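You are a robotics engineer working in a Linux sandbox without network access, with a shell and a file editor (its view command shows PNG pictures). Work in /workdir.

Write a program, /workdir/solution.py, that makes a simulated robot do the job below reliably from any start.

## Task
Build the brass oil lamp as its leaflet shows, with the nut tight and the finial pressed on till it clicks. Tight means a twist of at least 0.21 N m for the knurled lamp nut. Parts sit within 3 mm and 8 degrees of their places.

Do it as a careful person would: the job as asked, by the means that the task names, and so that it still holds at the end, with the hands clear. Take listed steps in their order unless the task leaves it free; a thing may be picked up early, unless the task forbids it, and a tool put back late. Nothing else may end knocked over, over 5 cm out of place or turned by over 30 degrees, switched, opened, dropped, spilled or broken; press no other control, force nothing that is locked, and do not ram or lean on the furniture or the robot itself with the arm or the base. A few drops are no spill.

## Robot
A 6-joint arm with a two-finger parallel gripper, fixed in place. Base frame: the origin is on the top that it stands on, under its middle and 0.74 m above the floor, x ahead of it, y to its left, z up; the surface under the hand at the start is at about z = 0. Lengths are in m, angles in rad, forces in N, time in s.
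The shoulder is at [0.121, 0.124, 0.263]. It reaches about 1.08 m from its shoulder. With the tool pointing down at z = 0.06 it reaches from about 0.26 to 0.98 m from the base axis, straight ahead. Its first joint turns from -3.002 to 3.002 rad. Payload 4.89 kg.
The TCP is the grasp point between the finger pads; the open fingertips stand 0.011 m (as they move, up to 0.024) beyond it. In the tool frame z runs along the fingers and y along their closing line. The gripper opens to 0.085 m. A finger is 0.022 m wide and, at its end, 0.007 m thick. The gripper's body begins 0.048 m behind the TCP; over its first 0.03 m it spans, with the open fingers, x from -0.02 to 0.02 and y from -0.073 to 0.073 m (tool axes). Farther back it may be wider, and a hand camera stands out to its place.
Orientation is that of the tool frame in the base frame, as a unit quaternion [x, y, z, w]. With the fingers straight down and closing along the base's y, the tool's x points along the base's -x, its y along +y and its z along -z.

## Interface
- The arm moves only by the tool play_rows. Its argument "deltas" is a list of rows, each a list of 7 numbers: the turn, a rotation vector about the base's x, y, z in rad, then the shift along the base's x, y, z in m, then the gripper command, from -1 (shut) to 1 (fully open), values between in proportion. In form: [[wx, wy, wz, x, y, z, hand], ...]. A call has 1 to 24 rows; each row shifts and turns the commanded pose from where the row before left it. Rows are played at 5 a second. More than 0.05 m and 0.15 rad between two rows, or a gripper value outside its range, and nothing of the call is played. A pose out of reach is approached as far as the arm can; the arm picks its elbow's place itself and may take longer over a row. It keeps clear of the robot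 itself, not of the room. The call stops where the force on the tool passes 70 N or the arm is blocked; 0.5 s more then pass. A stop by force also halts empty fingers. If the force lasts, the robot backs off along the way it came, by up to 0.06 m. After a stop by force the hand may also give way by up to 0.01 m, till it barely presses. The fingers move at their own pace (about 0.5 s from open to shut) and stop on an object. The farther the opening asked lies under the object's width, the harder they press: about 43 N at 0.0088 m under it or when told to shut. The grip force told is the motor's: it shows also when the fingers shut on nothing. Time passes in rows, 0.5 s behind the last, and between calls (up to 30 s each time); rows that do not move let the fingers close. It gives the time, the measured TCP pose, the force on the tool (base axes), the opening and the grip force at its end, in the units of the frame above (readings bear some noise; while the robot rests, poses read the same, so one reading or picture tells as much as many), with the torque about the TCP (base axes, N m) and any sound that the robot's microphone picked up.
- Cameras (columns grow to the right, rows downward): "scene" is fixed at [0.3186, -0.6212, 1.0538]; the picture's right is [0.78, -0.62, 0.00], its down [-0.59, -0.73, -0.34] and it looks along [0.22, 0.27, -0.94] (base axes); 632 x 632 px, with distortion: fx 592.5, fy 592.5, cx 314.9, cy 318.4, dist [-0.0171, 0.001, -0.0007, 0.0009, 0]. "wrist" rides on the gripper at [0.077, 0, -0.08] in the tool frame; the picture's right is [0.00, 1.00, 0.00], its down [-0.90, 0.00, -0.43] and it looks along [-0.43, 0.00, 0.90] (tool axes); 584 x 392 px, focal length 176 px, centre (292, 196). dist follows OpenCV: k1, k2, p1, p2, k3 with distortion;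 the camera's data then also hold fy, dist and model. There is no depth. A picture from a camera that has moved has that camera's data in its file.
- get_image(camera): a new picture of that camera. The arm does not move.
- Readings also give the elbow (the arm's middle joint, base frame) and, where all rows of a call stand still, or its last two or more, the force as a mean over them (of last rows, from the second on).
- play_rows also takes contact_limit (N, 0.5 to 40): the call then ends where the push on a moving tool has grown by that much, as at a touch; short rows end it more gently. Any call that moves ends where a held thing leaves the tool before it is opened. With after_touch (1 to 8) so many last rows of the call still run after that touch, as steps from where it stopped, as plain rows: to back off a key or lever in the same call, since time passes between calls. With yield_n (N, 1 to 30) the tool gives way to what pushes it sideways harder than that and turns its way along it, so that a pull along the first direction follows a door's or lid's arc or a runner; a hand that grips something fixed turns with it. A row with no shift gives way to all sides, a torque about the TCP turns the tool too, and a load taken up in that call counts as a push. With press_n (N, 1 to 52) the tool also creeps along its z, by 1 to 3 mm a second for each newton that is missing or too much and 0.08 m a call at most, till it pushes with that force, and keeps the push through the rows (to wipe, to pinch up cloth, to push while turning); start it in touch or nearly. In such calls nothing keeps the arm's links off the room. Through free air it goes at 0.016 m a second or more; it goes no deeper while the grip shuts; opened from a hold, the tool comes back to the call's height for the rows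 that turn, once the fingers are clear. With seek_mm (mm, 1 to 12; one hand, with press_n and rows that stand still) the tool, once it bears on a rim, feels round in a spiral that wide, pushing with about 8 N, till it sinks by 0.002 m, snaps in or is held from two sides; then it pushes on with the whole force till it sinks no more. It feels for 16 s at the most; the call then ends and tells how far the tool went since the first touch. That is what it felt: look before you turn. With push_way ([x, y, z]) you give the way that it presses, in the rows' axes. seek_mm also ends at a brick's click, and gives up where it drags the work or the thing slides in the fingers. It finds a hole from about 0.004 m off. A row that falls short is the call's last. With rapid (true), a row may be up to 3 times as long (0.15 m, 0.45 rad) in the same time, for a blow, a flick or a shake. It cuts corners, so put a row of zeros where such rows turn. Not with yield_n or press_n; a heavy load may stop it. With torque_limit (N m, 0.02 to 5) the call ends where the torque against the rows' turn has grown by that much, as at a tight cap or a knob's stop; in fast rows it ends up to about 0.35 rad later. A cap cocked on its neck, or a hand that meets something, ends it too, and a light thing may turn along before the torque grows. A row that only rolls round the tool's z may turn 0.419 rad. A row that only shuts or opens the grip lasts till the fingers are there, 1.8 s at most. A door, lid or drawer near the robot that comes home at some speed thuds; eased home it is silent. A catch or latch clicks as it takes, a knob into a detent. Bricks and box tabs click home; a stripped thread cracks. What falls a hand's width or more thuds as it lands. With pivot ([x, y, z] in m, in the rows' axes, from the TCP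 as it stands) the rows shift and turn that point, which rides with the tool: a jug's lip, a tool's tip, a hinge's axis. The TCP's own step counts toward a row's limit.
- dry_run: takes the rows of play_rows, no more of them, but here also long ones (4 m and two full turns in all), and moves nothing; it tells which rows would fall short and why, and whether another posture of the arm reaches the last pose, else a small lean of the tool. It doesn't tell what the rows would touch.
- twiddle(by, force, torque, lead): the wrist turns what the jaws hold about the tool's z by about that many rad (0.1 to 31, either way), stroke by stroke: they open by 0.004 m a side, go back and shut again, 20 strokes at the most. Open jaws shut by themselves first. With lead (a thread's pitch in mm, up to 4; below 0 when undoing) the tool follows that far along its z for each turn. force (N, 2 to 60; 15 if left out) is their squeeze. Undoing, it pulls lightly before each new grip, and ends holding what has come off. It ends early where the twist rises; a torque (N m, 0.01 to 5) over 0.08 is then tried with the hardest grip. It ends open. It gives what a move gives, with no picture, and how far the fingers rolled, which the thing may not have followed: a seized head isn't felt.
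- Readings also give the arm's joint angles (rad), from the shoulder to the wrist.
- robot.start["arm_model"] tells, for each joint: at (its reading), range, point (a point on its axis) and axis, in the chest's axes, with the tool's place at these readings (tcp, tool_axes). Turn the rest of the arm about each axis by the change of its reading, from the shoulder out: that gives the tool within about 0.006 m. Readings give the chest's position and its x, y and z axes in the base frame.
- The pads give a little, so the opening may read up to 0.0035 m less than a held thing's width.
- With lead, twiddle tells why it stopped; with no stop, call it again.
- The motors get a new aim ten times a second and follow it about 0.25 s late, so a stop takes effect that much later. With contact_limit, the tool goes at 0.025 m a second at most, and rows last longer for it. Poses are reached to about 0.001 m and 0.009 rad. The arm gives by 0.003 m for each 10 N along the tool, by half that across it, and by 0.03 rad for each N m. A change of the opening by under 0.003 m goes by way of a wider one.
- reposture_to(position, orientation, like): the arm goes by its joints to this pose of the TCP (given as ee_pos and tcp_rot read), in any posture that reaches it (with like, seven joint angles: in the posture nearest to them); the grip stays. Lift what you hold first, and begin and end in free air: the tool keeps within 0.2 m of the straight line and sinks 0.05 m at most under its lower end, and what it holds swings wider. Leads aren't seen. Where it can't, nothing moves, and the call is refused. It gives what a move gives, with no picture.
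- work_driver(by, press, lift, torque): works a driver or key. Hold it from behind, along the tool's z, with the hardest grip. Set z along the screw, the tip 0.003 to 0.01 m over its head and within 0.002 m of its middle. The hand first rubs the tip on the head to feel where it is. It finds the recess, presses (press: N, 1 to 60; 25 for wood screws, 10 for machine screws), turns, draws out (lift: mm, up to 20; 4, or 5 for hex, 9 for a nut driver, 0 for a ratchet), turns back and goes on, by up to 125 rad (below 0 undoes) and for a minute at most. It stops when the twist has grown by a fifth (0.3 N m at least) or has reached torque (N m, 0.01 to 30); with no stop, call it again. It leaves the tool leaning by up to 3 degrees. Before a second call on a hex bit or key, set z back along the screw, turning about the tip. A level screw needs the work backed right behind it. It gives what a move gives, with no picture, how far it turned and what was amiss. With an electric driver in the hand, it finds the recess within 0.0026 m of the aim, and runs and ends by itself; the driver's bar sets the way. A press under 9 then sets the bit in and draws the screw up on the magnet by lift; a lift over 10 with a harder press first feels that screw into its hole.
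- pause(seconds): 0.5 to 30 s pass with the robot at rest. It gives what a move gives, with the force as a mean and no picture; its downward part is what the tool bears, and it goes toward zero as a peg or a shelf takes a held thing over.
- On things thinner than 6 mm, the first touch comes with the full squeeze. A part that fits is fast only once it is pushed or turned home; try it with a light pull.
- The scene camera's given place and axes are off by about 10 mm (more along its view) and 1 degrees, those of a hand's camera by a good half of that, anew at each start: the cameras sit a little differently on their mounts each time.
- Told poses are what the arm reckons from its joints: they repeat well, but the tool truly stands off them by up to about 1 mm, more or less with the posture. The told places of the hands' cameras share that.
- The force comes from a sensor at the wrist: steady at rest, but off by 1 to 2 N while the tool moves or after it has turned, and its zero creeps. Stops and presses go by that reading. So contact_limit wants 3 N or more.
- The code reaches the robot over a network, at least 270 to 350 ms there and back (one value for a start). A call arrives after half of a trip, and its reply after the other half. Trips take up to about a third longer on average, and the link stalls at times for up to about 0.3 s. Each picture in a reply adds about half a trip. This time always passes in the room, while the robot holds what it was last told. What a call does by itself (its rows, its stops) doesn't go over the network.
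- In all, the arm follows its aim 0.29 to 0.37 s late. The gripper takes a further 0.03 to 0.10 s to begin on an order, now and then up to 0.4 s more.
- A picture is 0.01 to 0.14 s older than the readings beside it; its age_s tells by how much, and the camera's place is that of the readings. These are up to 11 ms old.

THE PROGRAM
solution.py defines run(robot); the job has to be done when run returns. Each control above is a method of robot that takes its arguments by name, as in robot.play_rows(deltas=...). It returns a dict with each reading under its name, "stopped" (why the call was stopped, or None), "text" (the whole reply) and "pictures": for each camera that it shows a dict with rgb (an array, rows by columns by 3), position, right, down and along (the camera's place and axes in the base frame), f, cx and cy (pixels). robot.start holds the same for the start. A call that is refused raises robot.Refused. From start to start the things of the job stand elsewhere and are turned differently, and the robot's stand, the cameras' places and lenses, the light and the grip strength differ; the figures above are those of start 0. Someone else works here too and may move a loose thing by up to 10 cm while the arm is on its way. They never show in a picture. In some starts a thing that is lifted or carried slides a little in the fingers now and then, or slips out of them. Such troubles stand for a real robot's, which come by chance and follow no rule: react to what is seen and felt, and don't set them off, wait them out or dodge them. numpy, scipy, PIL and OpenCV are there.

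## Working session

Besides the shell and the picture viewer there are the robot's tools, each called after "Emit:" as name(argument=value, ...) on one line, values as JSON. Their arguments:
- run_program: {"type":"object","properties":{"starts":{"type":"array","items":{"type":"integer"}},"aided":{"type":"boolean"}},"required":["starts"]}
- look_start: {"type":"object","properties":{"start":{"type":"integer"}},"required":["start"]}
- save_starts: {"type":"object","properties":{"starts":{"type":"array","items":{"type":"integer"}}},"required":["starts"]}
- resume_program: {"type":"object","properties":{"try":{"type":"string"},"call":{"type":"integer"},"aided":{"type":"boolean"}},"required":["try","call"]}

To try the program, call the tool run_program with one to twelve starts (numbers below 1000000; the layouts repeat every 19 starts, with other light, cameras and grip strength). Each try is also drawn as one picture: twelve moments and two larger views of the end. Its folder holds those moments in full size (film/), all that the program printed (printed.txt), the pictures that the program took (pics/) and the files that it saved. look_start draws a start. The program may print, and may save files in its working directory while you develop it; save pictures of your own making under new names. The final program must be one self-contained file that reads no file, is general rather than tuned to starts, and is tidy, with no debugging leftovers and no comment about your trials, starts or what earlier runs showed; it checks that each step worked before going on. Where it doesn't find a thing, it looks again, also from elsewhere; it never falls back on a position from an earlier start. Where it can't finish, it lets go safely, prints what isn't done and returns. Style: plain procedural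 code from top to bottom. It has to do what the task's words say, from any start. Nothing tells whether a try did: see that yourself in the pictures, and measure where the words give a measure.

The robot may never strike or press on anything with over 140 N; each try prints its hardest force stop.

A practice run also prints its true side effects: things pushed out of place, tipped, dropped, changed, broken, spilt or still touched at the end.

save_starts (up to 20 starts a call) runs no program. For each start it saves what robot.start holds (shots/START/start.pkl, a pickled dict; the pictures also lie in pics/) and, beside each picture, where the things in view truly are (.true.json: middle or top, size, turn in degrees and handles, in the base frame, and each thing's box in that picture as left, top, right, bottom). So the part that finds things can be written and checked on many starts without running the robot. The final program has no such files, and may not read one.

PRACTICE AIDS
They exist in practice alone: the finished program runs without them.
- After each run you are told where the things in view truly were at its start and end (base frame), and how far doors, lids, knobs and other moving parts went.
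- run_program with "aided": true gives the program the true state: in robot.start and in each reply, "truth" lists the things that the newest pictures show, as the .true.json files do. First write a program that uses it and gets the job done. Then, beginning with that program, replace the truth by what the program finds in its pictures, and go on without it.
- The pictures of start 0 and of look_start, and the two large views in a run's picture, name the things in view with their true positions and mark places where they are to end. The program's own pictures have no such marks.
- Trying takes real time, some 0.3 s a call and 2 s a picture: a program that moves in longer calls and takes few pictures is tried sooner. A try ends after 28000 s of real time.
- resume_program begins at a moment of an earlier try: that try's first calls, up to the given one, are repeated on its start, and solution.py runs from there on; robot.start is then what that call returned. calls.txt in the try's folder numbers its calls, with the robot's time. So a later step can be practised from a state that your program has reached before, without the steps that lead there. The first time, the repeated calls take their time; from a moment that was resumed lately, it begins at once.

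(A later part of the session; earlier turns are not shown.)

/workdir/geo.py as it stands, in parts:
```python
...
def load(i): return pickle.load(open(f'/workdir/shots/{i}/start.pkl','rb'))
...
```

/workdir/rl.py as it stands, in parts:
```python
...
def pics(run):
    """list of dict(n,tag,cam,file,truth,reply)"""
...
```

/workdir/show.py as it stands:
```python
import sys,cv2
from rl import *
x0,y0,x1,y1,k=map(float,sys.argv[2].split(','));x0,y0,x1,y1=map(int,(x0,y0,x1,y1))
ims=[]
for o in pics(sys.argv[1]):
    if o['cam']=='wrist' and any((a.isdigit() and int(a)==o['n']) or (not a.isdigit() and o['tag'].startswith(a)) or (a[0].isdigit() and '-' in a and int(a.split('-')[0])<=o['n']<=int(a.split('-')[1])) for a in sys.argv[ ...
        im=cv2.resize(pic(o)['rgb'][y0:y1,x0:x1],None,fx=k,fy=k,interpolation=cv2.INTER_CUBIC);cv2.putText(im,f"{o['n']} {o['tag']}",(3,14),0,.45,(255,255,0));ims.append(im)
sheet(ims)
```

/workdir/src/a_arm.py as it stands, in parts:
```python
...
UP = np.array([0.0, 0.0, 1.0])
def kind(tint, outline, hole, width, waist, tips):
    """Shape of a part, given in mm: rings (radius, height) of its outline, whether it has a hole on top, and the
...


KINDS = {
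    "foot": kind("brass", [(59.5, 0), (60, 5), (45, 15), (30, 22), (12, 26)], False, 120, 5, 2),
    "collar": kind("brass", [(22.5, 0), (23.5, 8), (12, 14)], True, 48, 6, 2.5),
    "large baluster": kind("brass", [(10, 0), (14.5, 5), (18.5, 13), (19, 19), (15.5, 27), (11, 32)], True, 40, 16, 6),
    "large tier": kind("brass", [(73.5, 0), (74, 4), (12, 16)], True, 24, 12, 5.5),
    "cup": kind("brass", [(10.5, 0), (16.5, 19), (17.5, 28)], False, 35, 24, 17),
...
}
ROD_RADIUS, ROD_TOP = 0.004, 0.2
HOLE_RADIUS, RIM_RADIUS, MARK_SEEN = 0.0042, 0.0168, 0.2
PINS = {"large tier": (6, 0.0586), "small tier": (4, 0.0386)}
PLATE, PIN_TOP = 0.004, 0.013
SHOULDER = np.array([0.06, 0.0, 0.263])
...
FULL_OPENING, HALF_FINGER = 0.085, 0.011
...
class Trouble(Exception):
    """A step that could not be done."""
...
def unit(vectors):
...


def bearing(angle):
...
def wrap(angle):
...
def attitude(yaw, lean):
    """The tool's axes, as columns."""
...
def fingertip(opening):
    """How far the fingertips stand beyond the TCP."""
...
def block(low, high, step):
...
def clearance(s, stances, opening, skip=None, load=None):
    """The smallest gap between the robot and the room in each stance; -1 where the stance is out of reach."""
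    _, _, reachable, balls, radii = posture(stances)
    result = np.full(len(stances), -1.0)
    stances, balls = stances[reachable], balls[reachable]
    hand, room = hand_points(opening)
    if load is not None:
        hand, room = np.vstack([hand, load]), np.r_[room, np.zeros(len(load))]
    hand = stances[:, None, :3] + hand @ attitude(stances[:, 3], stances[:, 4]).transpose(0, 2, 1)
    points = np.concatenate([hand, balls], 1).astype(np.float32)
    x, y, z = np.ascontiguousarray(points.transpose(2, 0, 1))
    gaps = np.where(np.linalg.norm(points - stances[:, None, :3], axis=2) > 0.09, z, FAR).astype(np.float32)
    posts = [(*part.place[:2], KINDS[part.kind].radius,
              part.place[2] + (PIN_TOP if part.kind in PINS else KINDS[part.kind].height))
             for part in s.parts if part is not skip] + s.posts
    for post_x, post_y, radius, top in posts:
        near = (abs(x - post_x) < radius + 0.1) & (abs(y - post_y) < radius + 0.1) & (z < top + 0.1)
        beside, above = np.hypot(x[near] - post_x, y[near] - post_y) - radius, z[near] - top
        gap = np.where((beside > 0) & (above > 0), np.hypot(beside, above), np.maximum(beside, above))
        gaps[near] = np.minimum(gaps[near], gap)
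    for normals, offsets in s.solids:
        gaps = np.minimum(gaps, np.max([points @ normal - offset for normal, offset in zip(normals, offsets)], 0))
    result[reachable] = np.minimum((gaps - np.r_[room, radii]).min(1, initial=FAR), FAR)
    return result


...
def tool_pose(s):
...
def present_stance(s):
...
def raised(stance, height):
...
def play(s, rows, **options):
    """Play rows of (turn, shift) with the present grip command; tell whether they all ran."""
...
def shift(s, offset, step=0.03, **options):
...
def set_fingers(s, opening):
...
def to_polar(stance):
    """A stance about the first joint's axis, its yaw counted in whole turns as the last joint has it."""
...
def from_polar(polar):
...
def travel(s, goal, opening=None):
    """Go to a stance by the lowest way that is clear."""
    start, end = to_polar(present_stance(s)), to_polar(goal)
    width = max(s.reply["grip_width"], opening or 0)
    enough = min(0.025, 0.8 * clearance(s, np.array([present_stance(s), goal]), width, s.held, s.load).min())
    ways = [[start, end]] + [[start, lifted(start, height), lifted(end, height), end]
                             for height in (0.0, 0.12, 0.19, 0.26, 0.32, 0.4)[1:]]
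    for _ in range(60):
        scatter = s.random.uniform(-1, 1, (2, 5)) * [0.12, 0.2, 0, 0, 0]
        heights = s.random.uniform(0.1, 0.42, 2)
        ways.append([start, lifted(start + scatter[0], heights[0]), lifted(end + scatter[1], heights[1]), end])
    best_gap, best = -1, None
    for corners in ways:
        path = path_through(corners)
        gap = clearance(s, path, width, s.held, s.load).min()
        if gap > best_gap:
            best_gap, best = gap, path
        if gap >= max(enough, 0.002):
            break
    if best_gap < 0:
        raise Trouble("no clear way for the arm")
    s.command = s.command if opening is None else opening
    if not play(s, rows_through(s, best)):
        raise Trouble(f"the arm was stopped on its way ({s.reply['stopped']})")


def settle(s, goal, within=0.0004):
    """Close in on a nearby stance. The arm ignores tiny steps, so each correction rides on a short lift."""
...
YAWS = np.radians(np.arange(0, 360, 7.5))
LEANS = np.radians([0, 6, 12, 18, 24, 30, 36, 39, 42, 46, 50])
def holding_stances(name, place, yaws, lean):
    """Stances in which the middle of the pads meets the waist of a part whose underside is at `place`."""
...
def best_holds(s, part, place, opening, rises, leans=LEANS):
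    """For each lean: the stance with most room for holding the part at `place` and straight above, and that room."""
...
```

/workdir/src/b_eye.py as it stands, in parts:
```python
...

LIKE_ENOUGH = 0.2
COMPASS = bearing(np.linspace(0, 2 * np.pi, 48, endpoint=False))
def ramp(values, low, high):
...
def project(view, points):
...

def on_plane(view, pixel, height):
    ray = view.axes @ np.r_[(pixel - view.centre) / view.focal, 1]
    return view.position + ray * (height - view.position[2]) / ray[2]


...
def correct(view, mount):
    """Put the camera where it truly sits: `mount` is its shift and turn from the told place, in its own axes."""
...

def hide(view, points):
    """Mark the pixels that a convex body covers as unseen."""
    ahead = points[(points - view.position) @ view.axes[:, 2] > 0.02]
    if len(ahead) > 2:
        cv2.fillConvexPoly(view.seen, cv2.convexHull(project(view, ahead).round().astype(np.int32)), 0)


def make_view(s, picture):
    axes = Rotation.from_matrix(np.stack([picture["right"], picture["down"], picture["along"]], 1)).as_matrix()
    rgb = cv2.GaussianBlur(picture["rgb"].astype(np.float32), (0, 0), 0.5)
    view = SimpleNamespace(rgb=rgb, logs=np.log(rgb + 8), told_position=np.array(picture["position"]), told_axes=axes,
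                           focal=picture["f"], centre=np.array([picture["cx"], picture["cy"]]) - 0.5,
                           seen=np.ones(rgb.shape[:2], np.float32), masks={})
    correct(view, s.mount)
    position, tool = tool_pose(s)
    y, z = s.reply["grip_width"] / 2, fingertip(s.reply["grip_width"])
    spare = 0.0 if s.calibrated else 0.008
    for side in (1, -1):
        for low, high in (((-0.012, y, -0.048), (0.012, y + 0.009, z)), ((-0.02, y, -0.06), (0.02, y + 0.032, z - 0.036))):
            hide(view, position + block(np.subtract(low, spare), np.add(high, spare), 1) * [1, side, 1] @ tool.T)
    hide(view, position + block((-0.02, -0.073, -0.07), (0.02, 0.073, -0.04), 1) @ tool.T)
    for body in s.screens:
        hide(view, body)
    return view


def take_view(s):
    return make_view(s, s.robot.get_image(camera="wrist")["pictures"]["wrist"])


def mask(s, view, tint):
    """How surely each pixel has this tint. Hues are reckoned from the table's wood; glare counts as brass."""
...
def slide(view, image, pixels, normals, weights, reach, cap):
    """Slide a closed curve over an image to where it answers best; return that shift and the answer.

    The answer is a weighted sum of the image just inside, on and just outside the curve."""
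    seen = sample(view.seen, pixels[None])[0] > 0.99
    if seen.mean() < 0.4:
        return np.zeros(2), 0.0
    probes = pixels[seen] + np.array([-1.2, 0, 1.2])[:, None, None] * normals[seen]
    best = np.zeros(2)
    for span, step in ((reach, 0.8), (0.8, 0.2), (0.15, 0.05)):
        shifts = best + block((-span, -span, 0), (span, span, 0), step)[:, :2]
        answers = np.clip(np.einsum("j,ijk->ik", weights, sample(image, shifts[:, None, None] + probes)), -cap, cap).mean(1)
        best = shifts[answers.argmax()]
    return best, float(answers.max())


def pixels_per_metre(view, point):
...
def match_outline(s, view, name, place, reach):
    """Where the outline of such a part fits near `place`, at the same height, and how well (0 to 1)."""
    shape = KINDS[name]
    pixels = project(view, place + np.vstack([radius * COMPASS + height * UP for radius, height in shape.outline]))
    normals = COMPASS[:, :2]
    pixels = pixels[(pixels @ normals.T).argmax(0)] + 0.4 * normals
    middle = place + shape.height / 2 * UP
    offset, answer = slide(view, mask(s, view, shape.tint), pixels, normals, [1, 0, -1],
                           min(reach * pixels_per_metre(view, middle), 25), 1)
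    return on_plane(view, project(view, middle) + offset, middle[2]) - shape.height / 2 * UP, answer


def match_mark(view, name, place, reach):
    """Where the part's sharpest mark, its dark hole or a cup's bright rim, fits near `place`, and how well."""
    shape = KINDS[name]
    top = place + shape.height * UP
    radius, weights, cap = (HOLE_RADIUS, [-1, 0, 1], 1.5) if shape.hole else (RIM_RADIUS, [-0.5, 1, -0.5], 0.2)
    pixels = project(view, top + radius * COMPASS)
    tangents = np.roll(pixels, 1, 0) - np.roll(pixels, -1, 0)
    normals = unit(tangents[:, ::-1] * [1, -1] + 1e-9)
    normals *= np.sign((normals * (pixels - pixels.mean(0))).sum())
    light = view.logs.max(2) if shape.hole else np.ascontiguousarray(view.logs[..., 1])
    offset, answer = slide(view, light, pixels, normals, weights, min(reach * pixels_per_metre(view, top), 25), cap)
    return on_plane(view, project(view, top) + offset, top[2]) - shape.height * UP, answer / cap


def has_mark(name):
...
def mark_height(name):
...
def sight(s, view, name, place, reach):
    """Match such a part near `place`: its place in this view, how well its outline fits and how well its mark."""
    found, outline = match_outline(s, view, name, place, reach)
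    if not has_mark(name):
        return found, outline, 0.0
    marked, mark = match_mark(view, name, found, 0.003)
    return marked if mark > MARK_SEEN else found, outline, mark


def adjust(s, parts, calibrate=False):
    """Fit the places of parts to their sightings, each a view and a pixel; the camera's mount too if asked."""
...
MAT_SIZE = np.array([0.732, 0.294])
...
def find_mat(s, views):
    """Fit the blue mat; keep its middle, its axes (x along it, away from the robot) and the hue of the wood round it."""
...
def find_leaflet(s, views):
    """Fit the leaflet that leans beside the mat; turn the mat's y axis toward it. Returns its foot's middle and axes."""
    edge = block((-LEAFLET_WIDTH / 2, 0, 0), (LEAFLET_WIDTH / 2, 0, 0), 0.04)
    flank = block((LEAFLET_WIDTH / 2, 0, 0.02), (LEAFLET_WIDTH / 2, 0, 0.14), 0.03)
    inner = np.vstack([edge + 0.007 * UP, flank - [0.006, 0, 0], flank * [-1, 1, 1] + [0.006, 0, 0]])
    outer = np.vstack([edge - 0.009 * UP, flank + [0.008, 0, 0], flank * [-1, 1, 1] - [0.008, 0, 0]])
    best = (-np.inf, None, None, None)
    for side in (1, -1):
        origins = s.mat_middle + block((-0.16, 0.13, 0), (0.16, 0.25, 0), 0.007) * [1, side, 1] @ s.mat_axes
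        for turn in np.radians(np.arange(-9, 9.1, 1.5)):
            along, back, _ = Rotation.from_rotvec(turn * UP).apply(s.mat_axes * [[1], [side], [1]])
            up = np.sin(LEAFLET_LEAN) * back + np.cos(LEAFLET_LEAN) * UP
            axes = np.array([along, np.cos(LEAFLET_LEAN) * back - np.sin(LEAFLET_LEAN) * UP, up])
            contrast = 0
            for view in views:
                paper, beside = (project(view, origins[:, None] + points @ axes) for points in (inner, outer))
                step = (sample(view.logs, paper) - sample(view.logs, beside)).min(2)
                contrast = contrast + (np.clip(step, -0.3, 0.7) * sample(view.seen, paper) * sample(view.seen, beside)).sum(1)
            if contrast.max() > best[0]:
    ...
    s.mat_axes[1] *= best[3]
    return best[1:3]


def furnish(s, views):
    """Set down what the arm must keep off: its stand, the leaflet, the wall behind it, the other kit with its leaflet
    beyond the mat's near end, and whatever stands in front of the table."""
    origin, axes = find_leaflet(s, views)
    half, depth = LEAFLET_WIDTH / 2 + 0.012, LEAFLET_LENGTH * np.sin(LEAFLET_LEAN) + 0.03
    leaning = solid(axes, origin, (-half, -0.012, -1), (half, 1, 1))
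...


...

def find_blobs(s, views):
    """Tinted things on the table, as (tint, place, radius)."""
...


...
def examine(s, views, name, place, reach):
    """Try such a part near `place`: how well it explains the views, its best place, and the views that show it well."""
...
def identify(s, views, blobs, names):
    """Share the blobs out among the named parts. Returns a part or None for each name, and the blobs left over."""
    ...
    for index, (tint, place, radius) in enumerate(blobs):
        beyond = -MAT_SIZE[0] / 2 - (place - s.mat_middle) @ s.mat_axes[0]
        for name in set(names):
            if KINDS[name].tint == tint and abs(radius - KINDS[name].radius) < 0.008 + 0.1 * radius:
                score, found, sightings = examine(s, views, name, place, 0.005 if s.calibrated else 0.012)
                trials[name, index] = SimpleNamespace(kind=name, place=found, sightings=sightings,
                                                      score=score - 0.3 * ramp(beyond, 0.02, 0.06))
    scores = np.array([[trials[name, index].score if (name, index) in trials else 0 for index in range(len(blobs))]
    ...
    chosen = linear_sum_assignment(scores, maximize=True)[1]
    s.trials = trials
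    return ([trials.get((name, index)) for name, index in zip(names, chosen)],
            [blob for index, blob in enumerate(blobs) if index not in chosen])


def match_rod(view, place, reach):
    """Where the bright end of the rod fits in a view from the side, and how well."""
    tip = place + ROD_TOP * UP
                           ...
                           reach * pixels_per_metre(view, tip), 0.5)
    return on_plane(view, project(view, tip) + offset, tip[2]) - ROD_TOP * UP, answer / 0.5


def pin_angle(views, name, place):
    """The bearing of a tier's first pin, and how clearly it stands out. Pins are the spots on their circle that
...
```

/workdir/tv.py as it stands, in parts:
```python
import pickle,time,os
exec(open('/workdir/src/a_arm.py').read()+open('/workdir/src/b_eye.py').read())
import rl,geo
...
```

```bash
cd /workdir
python - <<'E'
t=open('src/b_eye.py').read()
def rep(a,b,n=1):
    global t
    assert t.count(a)>=1,a
    t=t.replace(a,b)
rep('''def on_plane(view, pixel, height):
    ray = view.axes @ np.r_[(pixel - view.centre) / view.focal, 1]
    return view.position + ray * (height - view.position[2]) / ray[2]
''','''def displaced(view, place, height, offset):
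    """The place, on the same level, at which a mark `height` above it shows `offset` pixels away."""
    ray = view.axes @ np.r_[(project(view, place + height * UP) + offset - view.centre) / view.focal, 1]
    return view.position + ray * (place[2] + height - view.position[2]) / ray[2] - height * UP
''')
rep('''def hide(view, points):
    """Mark the pixels that a convex body covers as unseen."""
    ahead = points[(points - view.position) @ view.axes[:, 2] > 0.02]
    if len(ahead) > 2:
        cv2.fillConvexPoly(view.seen, cv2.convexHull(project(view, ahead).round().astype(np.int32)), 0)
''','''def hide(view, bodies):
    """Mark as unseen the pixels that the hand or one of these convex bodies covers."""
    view.seen = np.ones(view.rgb.shape[:2], np.float32)
    for points in view.hand + bodies:
        ahead = points[(points - view.position) @ view.axes[:, 2] > 0.02]
        if len(ahead) > 2:
            cv2.fillConvexPoly(view.seen, cv2.convexHull(project(view, ahead).round().astype(np.int32)), 0)
    return view
''')
a=t.index('def make_view'); b=t.index('def take_view')
t=t[:a]+'''def make_view(s, picture):
    position, tool = tool_pose(s)
    y, z = s.reply["grip_width"] / 2, fingertip(s.reply["grip_width"])
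    spare = 0.0 if s.calibrated else 0.008
    finger = [block(np.subtract(low, spare), np.add(high, spare), 1)
              for low, high in (((-0.012, y, -0.048), (0.012, y + 0.009, z)), ((-0.02, y, -0.06), (0.02, y + 0.032, z - 0.036)))]
    hand = finger + [piece * [1, -1, 1] for piece in finger] + [block((-0.02, -0.073, -0.07), (0.02, 0.073, -0.04), 1)]
    axes = Rotation.from_matrix(np.stack([picture["right"], picture["down"], picture["along"]], 1)).as_matrix()
    rgb = cv2.GaussianBlur(picture["rgb"].astype(np.float32), (0, 0), 0.5)
    view = SimpleNamespace(rgb=rgb, logs=np.log(rgb + 8), told_position=np.array(picture["position"]), told_axes=axes,
                           focal=picture["f"], centre=np.array([picture["cx"], picture["cy"]]) - 0.5,
                           hand=[position + piece @ tool.T for piece in hand], masks={})
    correct(view, s.mount)
    return hide(view, [])


'''+t[b:]
rep('"""Where the outline of such a part fits near `place`, at the same height, and how well (0 to 1)."""','"""How many pixels from `place` the outline of such a part fits, and how well (0 to 1)."""')
rep('''    middle = place + shape.height / 2 * UP
    offset, answer = slide(view, mask(s, view, shape.tint), pixels, normals, [1, 0, -1],
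                           min(reach * pixels_per_metre(view, middle), 25), 1)
    return on_plane(view, project(view, middle) + offset, middle[2]) - shape.height / 2 * UP, answer
''','''    return slide(view, mask(s, view, shape.tint), pixels, normals, [1, 0, -1], reach * pixels_per_metre(view, place), 1)
''')
rep('''"""Where the part's sharpest mark, its dark hole or a cup's bright rim, fits near `place`, and how well."""''','''"""How many pixels from `place` the part's sharpest mark, its dark hole or a cup's bright rim, fits, and how well."""''')
rep('''    offset, answer = slide(view, light, pixels, normals, weights, min(reach * pixels_per_metre(view, top), 25), cap)
    return on_plane(view, project(view, top) + offset, top[2]) - shape.height * UP, answer / cap
''','''    return slide(view, light, pixels, normals, weights, reach * pixels_per_metre(view, top), cap)
''')
rep("for span, step in ((reach, 0.8),","for span, step in ((min(reach, 25), 0.8),")
rep("return best, float(answers.max())","return best, float(answers.max()) / cap")
rep('''    found, outline = match_outline(s, view, name, place, reach)
    if not has_mark(name):
        return found, outline, 0.0
    marked, mark = match_mark(view, name, found, 0.003)
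    return marked if mark > MARK_SEEN else found, outline, mark
''','''    offset, outline = match_outline(s, view, name, place, reach)
    found = displaced(view, place, KINDS[name].height / 2, offset)
    offset, mark = match_mark(view, name, found, 0.003) if has_mark(name) else (None, 0.0)
    return displaced(view, found, KINDS[name].height, offset) if mark > MARK_SEEN else found, outline, mark
''')
rep("return on_plane(view, project(view, tip) + offset, tip[2]) - ROD_TOP * UP, answer / 0.5","return displaced(view, place, ROD_TOP, offset), answer")
rep('"""Where the bright end of the rod fits in a view from the side, and how well."""','"""The place near `place` at which the bright end of the rod fits, and how well."""')
rep('''    for view in views:
        for body in s.screens:
            hide(view, body)
''','')
rep('''    origin, axes = find_leaflet(s, views)
''','''    origin, axes = find_leaflet(s, [hide(view, []) for view in views])
''')
rep("    s.trials = trials\n","")
rep("LIKE_ENOUGH = 0.2","LIKE_ENOUGH = 0.42")
rep('''        beyond = -MAT_SIZE[0] / 2 - (place - s.mat_middle) @ s.mat_axes[0]
''','')
rep('''SimpleNamespace(kind=name, place=found, sightings=sightings,
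                                                      score=score - 0.3 * ramp(beyond, 0.02, 0.06))''','''SimpleNamespace(kind=name, place=found, sightings=sightings, loose=name != "foot",
                                                      score=score * (1 - in_other_kit(s, place)))''')
rep('''def find_blobs(s, views):''','''def in_other_kit(s, place):
    """How surely this place is among the things of the other kit, which stands beyond the mat's near end."""
    along, across = s.mat_axes[:2] @ (place - s.mat_middle)
    return ramp(-MAT_SIZE[0] / 2 - along, 0.03, 0.06) * (abs(across) < MAT_SIZE[1] / 2)


def find_blobs(s, views):''')
open('src/b_eye.py','w').write(t)
t=open('src/a_arm.py').read()
rep('''             for part in s.parts if part is not skip] + s.posts
''','''             for part in s.parts if part is not skip] + s.posts
    if s.rod is not None:
        posts.append((*s.rod[:2], ROD_RADIUS, ROD_TOP))
''')
rep("for height in (0.0, 0.12, 0.19, 0.26, 0.32, 0.4)[1:]]","for height in (0.12, 0.19, 0.26, 0.32, 0.4)]")
rep("ROD_RADIUS, ROD_TOP = 0.004, 0.2\n","ROD_RADIUS, ROD_TOP = 0.004, 0.2005\n")
open('src/a_arm.py','w').write(t)
E
cat > src/c_job.py <<'E'


# ---------------------------------------------------------------- looking round

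CAMERA = np.array([0.077, 0.0, -0.08])
SURVEY = [(-0.25, -0.12, 0.0), (-0.25, 0.12, 1.6), (0.05, 0.0, -1.6), (0.05, -0.2, 1.6), (0.35, -0.17, 0.0),
          (0.3, 0.03, 1.6), (0.42, 0.2, -0.8)]


def facing_robot(point):
    return np.arctan2(*(SHOULDER - point)[1::-1])


def viewing_stances(point, distance, yaws, lean, slant):
    """Stances from which the camera sees the point from this distance, `slant` off the plumb line."""
    leans = np.full(len(yaws), lean)
    camera = point + distance * (np.sin(slant) * bearing(yaws) + np.cos(slant) * UP)
    return np.c_[camera - attitude(yaws, leans) @ CAMERA, yaws, leans]


def look_at(s, point, distance, turn, slant=0.25):
    """Take a view of a point, as near as the room allows to this distance and this turn from the robot's side."""
    yaws, choices = YAWS[::2], []
    for farther in (0, 0.04, 0.1, 0.2):
        for lean in (0, 0.35, 0.7):
            stances = viewing_stances(point, distance + farther, yaws, lean, slant + 0.6 * lean)
            costs = abs(wrap(yaws - facing_robot(point) - turn)) + 2 * lean + 10 * farther
            costs += 100 * (clearance(s, stances, s.reply["grip_width"], s.held, s.load) < 0.02)
            choices.append((costs.min(), stances[costs.argmin()]))
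    cost, stance = min(choices, key=lambda choice: choice[0])
    if cost < 100:
        travel(s, stance)
    return take_view(s)


def body(part, spare):
    shape = KINDS[part.kind]
    return part.place + np.vstack([(radius + spare) * COMPASS + height * UP for radius, height in shape.outline])


def screened(s, views):
    """The views with the leaflet, the robot's stand and the lamp blanked out."""
    lamp = [body(part, 0.004) for part in s.parts if not part.loose and s.rod is not None]
    return [hide(view, s.screens + lamp) for view in views]


def find_table(s):
    """Rise clear of the table, turn to where the scene camera looks, and look round from there for the mat."""
    scene = s.reply["pictures"]["scene"]
    middle = np.array(scene["position"]) - np.array(scene["along"]) * scene["position"][2] / scene["along"][2]
    start = to_polar(present_stance(s))
    shift(s, (0.4 - start[2]) * UP)
    views = []
    for turns in ((0,), (0.5, -0.5), (1, -1)):
        for turn in turns:
            swing = wrap(facing_robot(middle) + np.pi) + turn
            travel(s, from_polar(np.array([[0.47, swing, 0.4, swing + np.pi, 0]]))[0], FULL_OPENING)
            views.append(take_view(s))
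        if find_mat(s, views):
            furnish(s, views)
            return
    raise Trouble("the mat with the lamp's parts was not found")


def calibrate(s, views, names):
    """Learn where the camera truly sits from the holes of these parts, as seen from many sides."""
    parts = [part for part in identify(s, views, find_blobs(s, views), names)[0] if part and part.sightings]
    if len(parts) < 3:
        raise Trouble("too few parts were found")
    adjust(s, parts, calibrate=True)
    s.calibrated = True
    for view in views:
        correct(view, s.mount)


def survey(s):
    """Look over the whole table for the parts that are still needed, and for the lamp if its place isn't known."""
    if s.rod is None:
        shift(s, max(0.27 - tool_pose(s)[0][2], 0) * UP)
        s.posts = [(*s.mat_middle[:2], 0.42, ROD_TOP + 0.01)]
    scatter = s.random.uniform(-1, 1, (len(SURVEY), 3)) * [0.04, 0.03, 0.5] * s.calibrated
    views = [look_at(s, s.mat_middle + (x, y) @ s.mat_axes[:2], 0.36, turn) for x, y, turn in SURVEY + scatter]
    first = not s.calibrated
    if first:
        calibrate(s, screened(s, views), [name for name in s.needed if name in PINS or KINDS[name].tint != "brass"])
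        find_mat(s, [hide(view, []) for view in views])
        furnish(s, views)
    for closer in (False, True):
        names = s.needed + ["foot"] * (s.rod is None)
        parts, others = identify(s, screened(s, views), find_blobs(s, views), names)
        s.parts = [part for part in s.parts if not part.loose] + [part for part in parts if part and part.loose]
        if s.rod is None:
            large = [place for tint, place, radius in others if radius > 0.05 and not in_other_kit(s, place)]
            if parts[-1] is None and not large:
                raise Trouble("the lamp's foot was not found")
            move_lamp(s, parts[-1].place if parts[-1] else large[0])
        s.posts = [(*place[:2], radius + 0.004, 0.06 if in_other_kit(s, place) else 0.03) for _, place, radius in others]
        s.unknown = [blob for blob in others if in_other_kit(s, blob[1]) < 1]
        if closer or (all(parts) and not first):
            return
        if first:
            views += close_calibration(s, views)
        if not all(parts):
            views += [look_at(s, place, 0.2, turn) for _, place, _ in s.unknown[:4] for turn in (-0.8, 0.8)]


def close_calibration(s, views):
    """Refine the camera's mount by going round the part with a hole that lies most open. Returns the new views."""
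    holed = [part for part in s.parts if part.loose and KINDS[part.kind].hole]
    turns = np.array([-2.2, -1.1, 0, 1.1, 2.2])
    part = max(holed, key=lambda part: np.minimum(clearance(s, viewing_stances(
        part.place, 0.16, facing_robot(part.place) + turns, 0, 0.4), FULL_OPENING), 0.025).sum())
    close = [look_at(s, part.place, 0.16, turn, slant) for turn, slant in zip(turns, (0.4, 0.1, 0.6, 0.1, 0.4))]
    calibrate(s, screened(s, views + close), [part.kind for part in holed])
    return close


def move_lamp(s, place):
    """Note where the lamp stands."""
    s.rod = place * [1, 1, 0]
    change = s.rod - s.parts[0].place
    for part in s.parts:
        if not part.loose:
            part.place = part.place + change


def measure_rod(s):
    """Measure the rod's tip from above and from three sides, searching the table if it isn't there. Returns the views."""
    for _ in range(3):
        views, found, reach = [], [], 0.018
        for turn in (-1.7, 0, 1.7):
            views.append(look_at(s, s.rod + ROD_TOP * UP, 0.13, turn, 0.18))
            place, answer = match_rod(views[-1], s.rod, reach)
            if answer > ROD_SEEN:
                found.append(place)
                move_lamp(s, place)
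        middle = np.median(found, 0) if found else s.rod
        found = [place for place in found if np.linalg.norm(place - middle) < 0.0012]
        if len(found) >= 2:
            move_lamp(s, np.mean(found, 0))
            return views
        s.rod = None
        survey(s)
    raise Trouble("the lamp's rod was not found")


def measure_pins(s, tier):
    """Learn how a tier is turned from the pins that are still bare."""
    cups = [part for part in s.parts if part.kind == "cup" and not part.loose and part.place[2] > tier.place[2]]
    for _ in range(3):
        views = [hide(view, [body(cup, 0.004) for cup in cups]) for view in measure_rod(s)]
        tier.angle, clearness = pin_angle(views, tier.kind, tier.place)
        if clearness > 0.3:
            return
    raise Trouble(f"the pins of the {tier.kind} were not found")


def bare_pins(s, tier):
    count, radius = PINS[tier.kind]
    pins = tier.place + PLATE * UP + radius * bearing(tier.angle + 2 * np.pi * np.arange(count) / count)
    return [pin for pin in pins if not any(part.kind == "cup" and np.linalg.norm(part.place - pin) < 0.02 for part in s.parts)]


# ---------------------------------------------------------------- taking and putting down

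def merit(gap, lean):
    return min(gap, 0.005) + 0.1 * min(gap, 0.02) - 0.002 * lean


def plan(s, part, seats, entry, leans):
    """The room, stance for taking, stance for setting and seat of the best way to bring the part to one of the seats."""
    width = KINDS[part.kind].width
    takes = best_holds(s, part, part.place, width + 0.016, [0.03, 0.08], leans)
    ways = [(min(take[0], put[0]), take[1], put[1], seat) for seat in seats
            for take, put in zip(takes, best_holds(s, part, seat, width + 0.008, [0.02, 0.05, entry + 0.035], leans))]
    return max(ways, key=lambda way: merit(way[0], way[1][4]))


def open_places(s, part):
    """The three places in the middle of the table that are farthest from all other things."""
    places = s.mat_middle + block((-0.2, -0.28, 0), (0.2, 0.04, 0), 0.02) @ s.mat_axes
    things = [(*other.place[:2], KINDS[other.kind].radius + 0.04 * (not other.loose), 0)
              for other in s.parts if other is not part] + s.posts
    room = np.min([np.linalg.norm(places[:, :2] - (x, y), axis=1) - radius for x, y, radius, _ in things], 0)
    chosen = []
    for _ in range(3):
        chosen.append(places[room.argmax()])
        room[np.linalg.norm(places - chosen[-1], axis=1) < 0.08] = -1
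    return chosen


def steep_view(s, point, distance, stance, opening=None):
    """Look down on a point with the hand turned as in the stance."""
    steep = viewing_stances(point, distance, stance[3:4], stance[4], max(0.3, stance[4] - 0.2))
    free = clearance(s, steep, opening or s.reply["grip_width"], s.held, s.load)[0] > 0.01
    travel(s, steep[0] if free else stance, opening)
    return take_view(s)


def locate(s, part, hold):
    """Measure a part from two heights with the hand turned as it will hold it. Returns the stance for holding it."""
    shape = KINDS[part.kind]
    views = screened(s, [steep_view(s, part.place + shape.height * UP, 0.15, raised(hold, 0.08), shape.width + 0.016)])
    known = [(*other.place[:2], KINDS[other.kind].radius, 0) for other in s.parts] + s.posts
    for _, place, size in find_blobs(s, views):
        strange = all(np.hypot(place[0] - x, place[1] - y) > radius + 0.012 for x, y, radius, _ in known)
        if strange and size > 0.009 and np.linalg.norm(place - part.place) < 0.08:
            s.posts.append((*place[:2], size, 0.034))
            raise Trouble(f"something has been moved near the {part.kind}")
    for second in (False, True):
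        score, place, part.sightings = examine(s, [hide(view, []) for view in views], part.kind, part.place, 0.003 if second else 0.012)
        if score < LIKE_ENOUGH or not part.sightings:
            raise Trouble(f"the {part.kind} is not where it was")
        part.place = place
        adjust(s, [part])
        hold = holding_stances(part.kind, part.place, hold[3:4], hold[4])[0]
        if not second:
            travel(s, raised(hold, 0.045))
            views.append(take_view(s))
    return hold


def offset_in_view(s, view, name, place):
    """How many pixels off its supposed place a part between the fingers shows; None where that can't be made out."""
    offset, answer = match_mark(view, name, place, 0.008) if has_mark(name) else (None, 0.0)
    if answer > MARK_SEEN:
        return offset
    offset, answer = match_outline(s, view, name, place, 0.008)
    return offset if answer > 0.25 else None


def pick(s, part, hold):
    """Take a part and note where it is in the hand. The first squeeze may roll it a little: a hand that leans far
    can't see by how much, so it lets go, measures again and takes the part anew."""
    shape = KINDS[part.kind]
    for last in (False, True):
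        hold = locate(s, part, hold)
        if not shift(s, hold[:3] - tool_pose(s)[0], contact_limit=6):
            raise Trouble(f"the fingers met something at the {part.kind}")
        leaning = hold[4] > np.radians(20)
        before = None if leaning else offset_in_view(s, take_view(s), part.kind, part.place)
        set_fingers(s, shape.width + 0.003)
        set_fingers(s, 0)
        if abs(s.reply["grip_width"] - shape.width + 0.001) > 0.0055:
            raise Trouble(f"the fingers did not close on the {part.kind}")
        if last or not leaning:
            view = take_view(s)
            after = offset_in_view(s, view, part.kind, part.place)
            if before is not None and after is not None and np.linalg.norm(after - before) < 5:
                part.place = displaced(view, part.place, mark_height(part.kind), after - before)
                break
            if last:
                break
        set_fingers(s, shape.width + 0.016)
        shift(s, 0.06 * UP)
    position, axes = tool_pose(s)
    s.held, s.taken_at, s.width = part, hold, s.reply["grip_width"]
    s.grip = axes.T @ (part.place - position) * [1, 0, 1]
    s.load = s.grip + (body(part, 0.001)[::3] - part.place) @ axes
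    s.offset = offset_in_view(s, view, part.kind, position + axes @ s.grip)
    if not shift(s, 0.08 * UP):
        raise Trouble(f"the {part.kind} could not be lifted")


def check_grip(s):
    """Make sure that the part still is in the hand as it was taken."""
    if s.reply["grip_width"] < s.width - 0.006:
        raise Trouble(f"the {s.held.kind} has slipped out of the fingers")
    position, axes = tool_pose(s)
    offset = offset_in_view(s, take_view(s), s.held.kind, position + axes @ s.grip)
    if offset is not None and s.offset is not None and np.linalg.norm(offset - s.offset) > s.slack:
        s.slack += 1
        raise Trouble(f"the {s.held.kind} has slid in the fingers")


def stance_for(s, place, like):
    """The stance, turned like the given one, in which the held part is at this place."""
    return np.r_[place - attitude(like[3], like[4]) @ s.grip, like[3:]]


def let_go(s, place, rise):
    set_fingers(s, KINDS[s.held.kind].width + 0.008)
    s.held.place = place
    s.held = s.load = None
    shift(s, rise * UP)


def put_down(s, place, like):
    """Set the held part on the table."""
    goal = stance_for(s, place, like)
    travel(s, raised(goal, 0.06))
    shift(s, -0.064 * UP, step=0.005, contact_limit=4)
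    let_go(s, place, 0.08)


def back_off(s):
    """After a mishap: draw the hand up and away, and put what it still holds back where it came from."""
    holding = s.held is not None and s.reply["grip_width"] > 0.012
    if not holding:
        s.held = s.load = None
        set_fingers(s, min(s.reply["grip_width"] + 0.012, FULL_OPENING))
    position = tool_pose(s)[0]
    at_lamp = s.rod is not None and np.linalg.norm((position - s.rod)[:2]) < 0.1
    shift(s, max((ROD_TOP + 0.07 if at_lamp else 0.12) - position[2], 0) * UP, contact_limit=10)
    if holding:
        put_down(s, s.held.place, s.taken_at)
    return holding


# ---------------------------------------------------------------- setting parts on the lamp

THREAD_START, THREAD_PITCH, TIGHT_TWIST = 0.183, 1.25, 0.3
FINIAL_SEAT = 0.191


def resting_force(s):
    play(s, [np.zeros(6)] * 3)
    return np.array(s.reply.get("mean force", s.reply["wrist_force"]))


def push_down(s, height, limit, aside=(0, 0)):
    """Go down to this height of the TCP, slowly at the end, unless something resists; tell whether it did."""
    way = np.r_[aside, height - tool_pose(s)[0][2]]
    slow = min(abs(way[2]), 0.016) / max(abs(way[2]), 1e-6)
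    fast_rows, slow_rows = int((1 - slow) * abs(way[2]) / 0.01 + 0.99), int(slow * abs(way[2]) / 0.002) + 1
    rows = [np.r_[0, 0, 0, (1 - slow) * way / max(fast_rows, 1)]] * fast_rows + [np.r_[0, 0, 0, slow * way / slow_rows]] * slow_rows
    resisted = not play(s, rows, contact_limit=limit)
    s.heard += str(s.reply.get("heard") or "")
    if s.reply["grip_width"] < s.width - 0.006:
        raise Trouble(f"the {s.held.kind} has slipped out of the fingers")
    return resisted


def thread(s, goal, entry):
    """Get the held part onto a rod or pin whose top is `entry` above its goal. Where it bears on that top, the side
    force tells which way to correct. Returns the force with the part hanging free."""
    aim = goal.copy()
    for attempt in range(8):
        settle(s, raised(aim, entry + 0.004))
        free = resting_force(s)
        check_grip(s)
        for limit in (4, 6):
            push_down(s, goal[2] + max(entry - 0.01, -0.004), limit)
            if tool_pose(s)[0][2] < goal[2] + entry - 0.0055 or "snap" in s.heard:
                return free
        side = (resting_force(s) - free)[:2]
        shift(s, 0.007 * UP)
        if np.linalg.norm(side) > 1 and attempt < 4:
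            aim[:2] += 0.0012 * unit(side)
        else:
            aim[:2] = goal[:2] + 0.002 * bearing(2.4 * attempt)[:2]
    raise Trouble(f"the {s.held.kind} does not go on")


def lower(s, goal, free, onto_seat=True):
    """Slide a threaded part down to its goal, giving way to side forces, and feel that it sits there."""
    for limit in (4, 5, 6, 8, 10):
        side = (resting_force(s) - free)[:2]
        resisted = push_down(s, goal[2] - 0.004 * onto_seat, limit, np.clip(0.00015 * side, -0.001, 0.001))
        if onto_seat and not resisted:
            raise Trouble(f"the {s.held.kind} finds no seat")
        if tool_pose(s)[0][2] < goal[2] + 0.0025:
            return
    raise Trouble(f"the {s.held.kind} does not go down to its seat")


def bring(s, name, seats, entry, leans=LEANS):
    """Take such a part and hold it above the one of the seats that suits best. Returns that seat and its stance."""
    for _ in range(2):
        parts = [part for part in s.parts if part.loose and part.kind == name]
        if not parts:
            raise Trouble(f"no {name} was found")
        part = max(parts, key=lambda part: np.linalg.norm(part.place - SHOULDER))
        room, take, put, seat = plan(s, part, seats, entry, leans)
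        if room > 0.001:
            break
        room, take, put, place = plan(s, part, open_places(s, part), 0.04, LEANS)
        if room < 0:
            raise Trouble(f"there is no room to take the {name}")
        pick(s, part, take)
        put_down(s, place, put)
    else:
        raise Trouble(f"there is no room to set the {name}")
    pick(s, part, take)
    goal = stance_for(s, seat, put)
    if name != "cup":
        view = steep_view(s, s.rod + ROD_TOP * UP, 0.125, raised(goal, entry + 0.05))
        place, answer = match_rod(view, s.rod, 0.012)
        if (answer < ROD_SEEN or np.linalg.norm(place - s.rod) > 0.002) and not s.rod_checked:
            s.rod_checked = True
            raise Trouble("the rod is not where it was")
    travel(s, raised(goal, entry + 0.03))
    s.heard = ""
    return seat, goal


def leave(s, seat, entry):
    """Let go of the part on the lamp and draw the hand up."""
    part = s.held
    part.loose = False
    s.needed.remove(part.kind)
    let_go(s, seat, max(entry + 0.02, 0.05))
    return part


def stack(s, name):
    """Slide a part down the rod onto the parts below it."""
    top = max((part for part in s.parts if not part.loose and part.kind != "cup"), key=lambda part: part.place[2])
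    seat = top.place + KINDS[top.kind].height * UP
    # Between the small tier's cups there is no room for the fingers: the bead slides the last bit by itself.
    short = 0.014 * (top.kind == "small tier")
    entry = ROD_TOP - seat[2] - short
    goal = bring(s, name, [seat + short * UP], entry)[1]
    lower(s, goal, thread(s, goal, entry), onto_seat=not short)
    leave(s, seat, entry)


def set_cup(s, tier):
    """Set a cup on a bare pin of the tier and see that it stands there."""
    if tier.angle is None:
        measure_pins(s, tier)
    entry = PIN_TOP - PLATE
    seat, goal = bring(s, "cup", bare_pins(s, tier), entry)
    free = thread(s, goal, entry)
    if tool_pose(s)[0][2] > goal[2] + 0.002 or not s.reply["stopped"]:
        lower(s, goal, free)
    cup = leave(s, seat, entry)
    for again in (False, True):
        view = look_at(s, seat + KINDS["cup"].height * UP, 0.2, 0.8) if again else take_view(s)
        offset, answer = match_mark(view, "cup", seat, 0.004)
        if answer > MARK_SEEN:
            return
    s.parts = [part for part in s.parts if part is not cup]
    s.needed.append("cup")
    raise Trouble("the cup does not stand on its pin")


def screw_nut(s):
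    """Set the nut on the thread and run it down until the twist says that it is tight."""
    entry = ROD_TOP - THREAD_START
    seat, goal = bring(s, "nut", [s.rod + THREAD_START * UP], entry, LEANS[:1])
    lower(s, goal, thread(s, goal, entry))
    tight = False
    for _ in range(8):
        s.reply = s.robot.twiddle(by=12.6, force=15, lead=THREAD_PITCH, torque=TIGHT_TWIST)
        s.command = s.reply["grip_width"]
        tight = "torque asked for" in (s.reply["stopped"] or "")
        if s.reply["stopped"]:
            break
    sunk = goal[2] - tool_pose(s)[0][2]
    leave(s, seat - sunk * UP, entry)
    if not tight or sunk < 0.004:
        raise Trouble("the nut did not run down and tighten")


def press_finial(s):
    """Press the finial onto the end of the rod until it clicks."""
    entry = ROD_TOP - FINIAL_SEAT
    seat, goal = bring(s, "finial", [s.rod + FINIAL_SEAT * UP], entry)
    thread(s, goal, entry)
    for limit in (8, 14, 22):
        push_down(s, goal[2] - 0.008, limit)
        if "snap" in s.heard:
            leave(s, seat, entry)
            return
    raise Trouble("the finial did not click")


# ---------------------------------------------------------------- the job

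ORDER = (["collar", "large baluster", "large tier"] + ["cup"] * 6 + ["red bead", "small baluster", "small tier"]
         + ["cup"] * 4 + ["green bead", "blue disc", "nut", "finial"])


def add_part(s, name):
    """Do one step of the leaflet; after a mishap, look again and start the step anew."""
    count, s.slack, s.rod_checked, mishap = len(s.needed), 2.5, False, None
    tier = max((part for part in s.parts if part.kind in PINS and not part.loose), key=lambda part: part.place[2], default=None)
    for _ in range(8):
        try:
            if mishap:
                if not back_off(s):
                    survey(s)
                if "slid" not in mishap:
                    measure_rod(s) if name != "cup" else measure_pins(s, tier)
            if name == "cup":
                set_cup(s, tier)
            elif name == "nut":
                screw_nut(s)
            elif name == "finial":
                press_finial(s)
            else:
                stack(s, name)
            return
        except Trouble as trouble:
            mishap = str(trouble)
            print(f"{name}: {mishap}")
            if len(s.needed) < count:
                break
    raise Trouble(mishap)


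def run(robot):
    foot = SimpleNamespace(kind="foot", place=np.array([9.0, 0, 0]), loose=False)
    s = SimpleNamespace(robot=robot, reply=robot.start, command=FULL_OPENING, random=np.random.default_rng(0),
                        mount=np.zeros(6), calibrated=False, parts=[foot], posts=[], solids=[], screens=[], rod=None,
                        held=None, load=None, needed=list(ORDER))
    done = 0
    try:
        find_table(s)
        survey(s)
        measure_rod(s)
        for name in ORDER:
            add_part(s, name)
            done += 1
        travel(s, raised(present_stance(s), 0.06))
        print("The lamp is built.")
    except (Trouble, robot.Refused) as trouble:
        print(f"Stopped: {trouble}. Not done: {', '.join(ORDER[done:])}.")
        try:
            back_off(s)
        except (Trouble, robot.Refused) as further:
            print(f"The hand could not be cleared: {further}.")
E
sed -i 's/loose=name != "foot",/loose=name != "foot", angle=None,/; s/^LIKE_ENOUGH = 0.42/LIKE_ENOUGH, ROD_SEEN = 0.42, 0.55/' src/b_eye.py
cat > src/dev.py <<'E'


import json, pickle, os, time, functools, sys, traceback
class Proxy:
    def __init__(s, robot, first=0):
        s._r=robot; s.start=robot.start; s.Refused=robot.Refused; s.n=first; s.f=open('log.jsonl','w'); s.tag=''; s.truth=None
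    def __getattr__(s, name):
        def call(**kw):
            r=getattr(s._r,name)(**kw); s.n+=1
            if r.get('truth'): s.truth=r['truth']
            d={k:v for k,v in r.items() if k not in('pictures','text','chest position','chest axes','elbow')}
            if name not in('play_rows','get_image'): d['text']=r['text']
            fr=sys._getframe(1); tag=[]
            while fr and len(tag)<4:
                if fr.f_code.co_name not in('play','shift','take_view','wrapper','<listcomp>','run','_run','add_part'): tag.append(fr.f_code.co_name)
                if fr.f_code.co_name=='add_part': break
                fr=fr.f_back
            if r.get('heard'): note('HEARD',r['heard'],tag)
            s.f.write(json.dumps(dict(n=s.n,call=name,tag=s.tag+':'+'<'.join(tag),kw={k:(np.sum(v,0).round(4).tolist()+[len(v)] if k=='deltas' else v) for k,v in kw.items()},r=d),default=str)+'\n'); s.f.flush()
            return r
        return call
PX=None
def note(*a):
    with open('notes.txt','a') as f: print(PX.n,*[np.round(x,2).tolist() if isinstance(x,(np.ndarray,float,np.floating)) else x for x in a],file=f)
def save(s):
    st={k:v for k,v in vars(s).items() if k not in('robot','reply')}
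    for p in st['parts']: p.sightings=[]
    pickle.dump(st,open(f'state{s.robot.n}.pkl','wb'))
def after(name,fn):
    g=globals(); f=g[name]
    @functools.wraps(f)
    def wrapper(*a,**k):
        r=f(*a,**k)
        try: fn(r,*a,**k)
        except Exception as e: note('devfail',name,repr(e))
        return r
    g[name]=wrapper
after('calibrate',lambda r,s,*a:note('mount',s.mount*1000))
after('survey',lambda r,s:note('survey',[(p.kind[:7],round(float(p.score),2)) for p in s.parts if p.loose and p.score<.7],'found',sum(p.loose for p in s.parts),'of',len(s.needed),'unknown',[(t,(p*1000).round().tolist()[:2],round(float(r)*1000)) for t,p,r in s.unknown]))
after('match_rod',lambda r,v,p,reach:note('  rod',(r[0]-p)[:2]*1000,r[1]))
after('measure_rod',lambda r,s:note('rod at',s.rod[:2]*1000))
after('pin_angle',lambda r,*a:note('pins',np.degrees(r[0]),r[1]))
after('plan',lambda r,s,part,*a:note('plan',part.kind,part.place[:2]*1000,'room',r[0]*1000,'lean',np.degrees(r[1][4]),'yaws',np.degrees([r[1][3],r[2][3]])))
after('locate',lambda r,s,part,h:note('  located',part.place[:2]*1000,'by',(r-h)[:2]*1000,len(part.sightings)))
after('offset_in_view',lambda r,*a:note('  offset',r))
after('pick',lambda r,s,*a:note('  picked w',s.width*1000,'grip',s.grip*1000))
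after('push_down',lambda r,s,h,l,*a:note('  push',l,r,'left',(tool_pose(s)[0][2]-h)*1000,'F',s.reply['wrist_force']))
_add=add_part
def add_part(s,name):
    s.robot.tag=name; save(s); note('==',name,'t',s.reply['time'],'cpu',round(time.process_time())); _add(s,name)
_print=print
def print(*a,**k):
    if 'file' not in k: note('PRINT',*a)
    _print(*a,**k)
_run=run
def run(robot):
    global PX
    cfg=json.load(open('/workdir/resume.json')) if robot.start['time']>1 else None
    PX=Proxy(robot,cfg['call'] if cfg else 0)
    if not cfg: return _run(PX)
    s=SimpleNamespace(**pickle.load(open(f"/workdir/runs/{cfg['try']}/state{cfg['call']}.pkl",'rb'))); s.robot=PX; s.reply=robot.start
    play(s,[np.zeros(6)])
    try:
        for name in ORDER[len(ORDER)-len(s.needed):][:cfg.get('steps',99)]: add_part(s,name)
    except Trouble as t: print('Stopped',t)
E
cat > mk.sh <<'E'
#!/bin/bash
cd /workdir
if [ "$1" = final ]; then cat src/a_arm.py src/b_eye.py src/c_job.py > solution.py; else cat src/a_arm.py src/b_eye.py src/c_job.py src/dev.py > solution.py; fi
python -m pyflakes solution.py 2>/dev/null | grep -v "imported but\|redefinition\|multiple imports"; python -c "import ast;ast.parse(open('solution.py').read())"; wc -l solution.py
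E
chmod +x mk.sh; ./mk.sh; python -m pyflakes --version
```

```text
1251 solution.py
python3.13: No module named pyflakes
```

Emit:
run_program(starts=[1], aided=true)

```text
start 1: the program ran to its end; ended at 280 s after 101 calls; force stops 0; side effects: none; picture: runs/015_start1/film.png
truly, at the start (base frame, m): lamp foot middle [0.622, -0.291, 0.1], turned -143.0 degrees; wide brass collar middle [0.462, -0.421, 0.007], turned 57.0 degrees; large baluster middle [0.668, -0.606, 0.016], turned 79.0 degrees; large lamp tier middle [0.329, -0.156, 0.008], turned 17.0 degrees; oil cup middle [0.633, -0.471, 0.014], turned -169.0 degrees; oil cup middle [0.793, -0.207, 0.014], turned 153.0 degrees; oil cup middle [0.808, -0.344, 0.014], turned -72.0 degrees; oil cup middle [0.688, -0.191, 0.014], turned -23.0 degrees; oil cup middle [0.798, -0.487, 0.014], turned 107.0 degrees; oil cup middle [0.838, -0.424, 0.014], turned 118.0 degrees; red enamel bead middle [0.647, -0.142, 0.009], turned -63.0 degrees; small baluster middle [0.986, -0.504, 0.012], turned 100.0 degrees; small lamp tier middle [0.517, -0.052, 0.008], turned 161.0 degrees; oil cup middle [0.543, -0.465, 0.014], turned 114.0 degrees; oil cup middle [0.973, -0.355, 0.014], turned -124.0 degrees; oil cup middle [0.774, -0.271, 0.014], turned -144.0 degrees
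truly, at the end (base frame, m): lamp foot middle [0.622, -0.291, 0.1], turned -143.0 degrees; wide brass collar middle [0.462, -0.421, 0.007], turned 57.0 degrees; large baluster middle [0.668, -0.606, 0.016], turned 79.0 degrees; large lamp tier middle [0.329, -0.156, 0.008], turned 17.0 degrees; oil cup middle [0.633, -0.471, 0.014], turned -169.0 degrees; oil cup middle [0.793, -0.207, 0.014], turned 153.0 degrees; oil cup middle [0.808, -0.344, 0.014], turned -72.0 degrees; oil cup middle [0.688, -0.191, 0.014], turned -23.0 degrees; oil cup middle [0.798, -0.487, 0.014], turned 107.0 degrees; oil cup middle [0.838, -0.424, 0.014], turned 118.0 degrees; red enamel bead middle [0.647, -0.142, 0.009], turned -63.0 degrees; small baluster middle [0.986, -0.504, 0.012], turned 100.0 degrees; small lamp tier middle [0.517, -0.052, 0.008], turned 161.0 degrees; oil cup middle [0.543, -0.465, 0.014], turned 114.0 degrees; oil cup middle [0.973, -0.355, 0.014], turned -124.0 degrees; oil cup middle [0.774, -0.271, 0.014], turned -144.0 degrees
Stopped: the lamp's rod was not found. Not done: collar, large baluster, large tier, cup, cup, cup, cup, cup, cup, red bead, small baluster, small tier, cup, cup, cup, cup, green bead, blue disc, nut, finial.
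```

```bash
cd /workdir && cat runs/015_start1/notes.txt | cut -c1-260; python - <<'E'
import rl
print([(o['n'],o['tag']) for o in rl.pics('015_start1')][:20])
E
python show.py 015_start1 0,0,584,392,.68 16-45
```

```text
19 mount [2.36, -3.93, 7.77, 0.85, -14.59, -3.88]
29 mount [2.4, -4.5, 7.78, -0.74, -14.85, -3.61]
29 survey [] found 20 of 20 unknown [('red', [419.0, 151.0], 11)]
32   rod [-0.51, 15.28] 0.83
34   rod [-4.24, -12.53] 0.81
36   rod [-0.96, -8.48] 0.62
53 survey [] found 20 of 20 unknown [('brass', [153.0, 64.0], 9), ('red', [425.0, 156.0], 10), ('green', [364.0, 96.0], 9)]
55   rod [0.11, 16.08] 0.81
57   rod [-3.7, -11.71] 0.84
59   rod [-0.99, -8.0] 0.62
76 survey [('finial', 0.69)] found 20 of 20 unknown [('red', [419.0, 151.0], 11)]
78   rod [-1.06, 15.89] 0.87
80   rod [-4.37, -11.82] 0.74
82   rod [-1.35, -8.58] 0.61
99 survey [('blue di', 0.68)] found 20 of 20 unknown []
99 PRINT Stopped: the lamp's rod was not found. Not done: collar, large baluster, large tier, cup, cup, cup, cup, cup, cup, red bead, small baluster, small tier, cup, cup, cup, cup, green bead, blue disc, nut, finial.
[(3, ':find_table<<module><_run_code<_run_module_as_main'), (6, ':look_at<survey<<module><_run_code'), (8, ':look_at<survey<<module><_run_code'), (11, ':look_at<survey<<module><_run_code'), (13, ':look_at<survey<<module><_run_code'), (15, ':look_at<survey<<module><_run_code'), (17, ':look_at<survey<<module><_run_code'), (19, ':look_at<survey<<module><_run_code'), (21, ':look_at<close_calibration<survey<<module>'), (23, ':look_at<close_calibration<survey<<module>'), (25, ':look_at<close_calibration<survey<<module>'), (27, ':look_at<close_calibration<survey<<module>'), (29, ':look_at<close_calibration<survey<<module>'), (32, ':look_at<measure_rod<<module><_run_code'),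 (34, ':look_at<measure_rod<<module><_run_code'), (36, ':look_at<measure_rod<<module><_run_code'), (39, ':look_at<survey<measure_rod<<module>'), (41, ':look_at<survey<measure_rod<<module>'), (44, ':look_at<survey<measure_rod<<module>'), (47, ':look_at<survey<measure_rod<<module>')]
```

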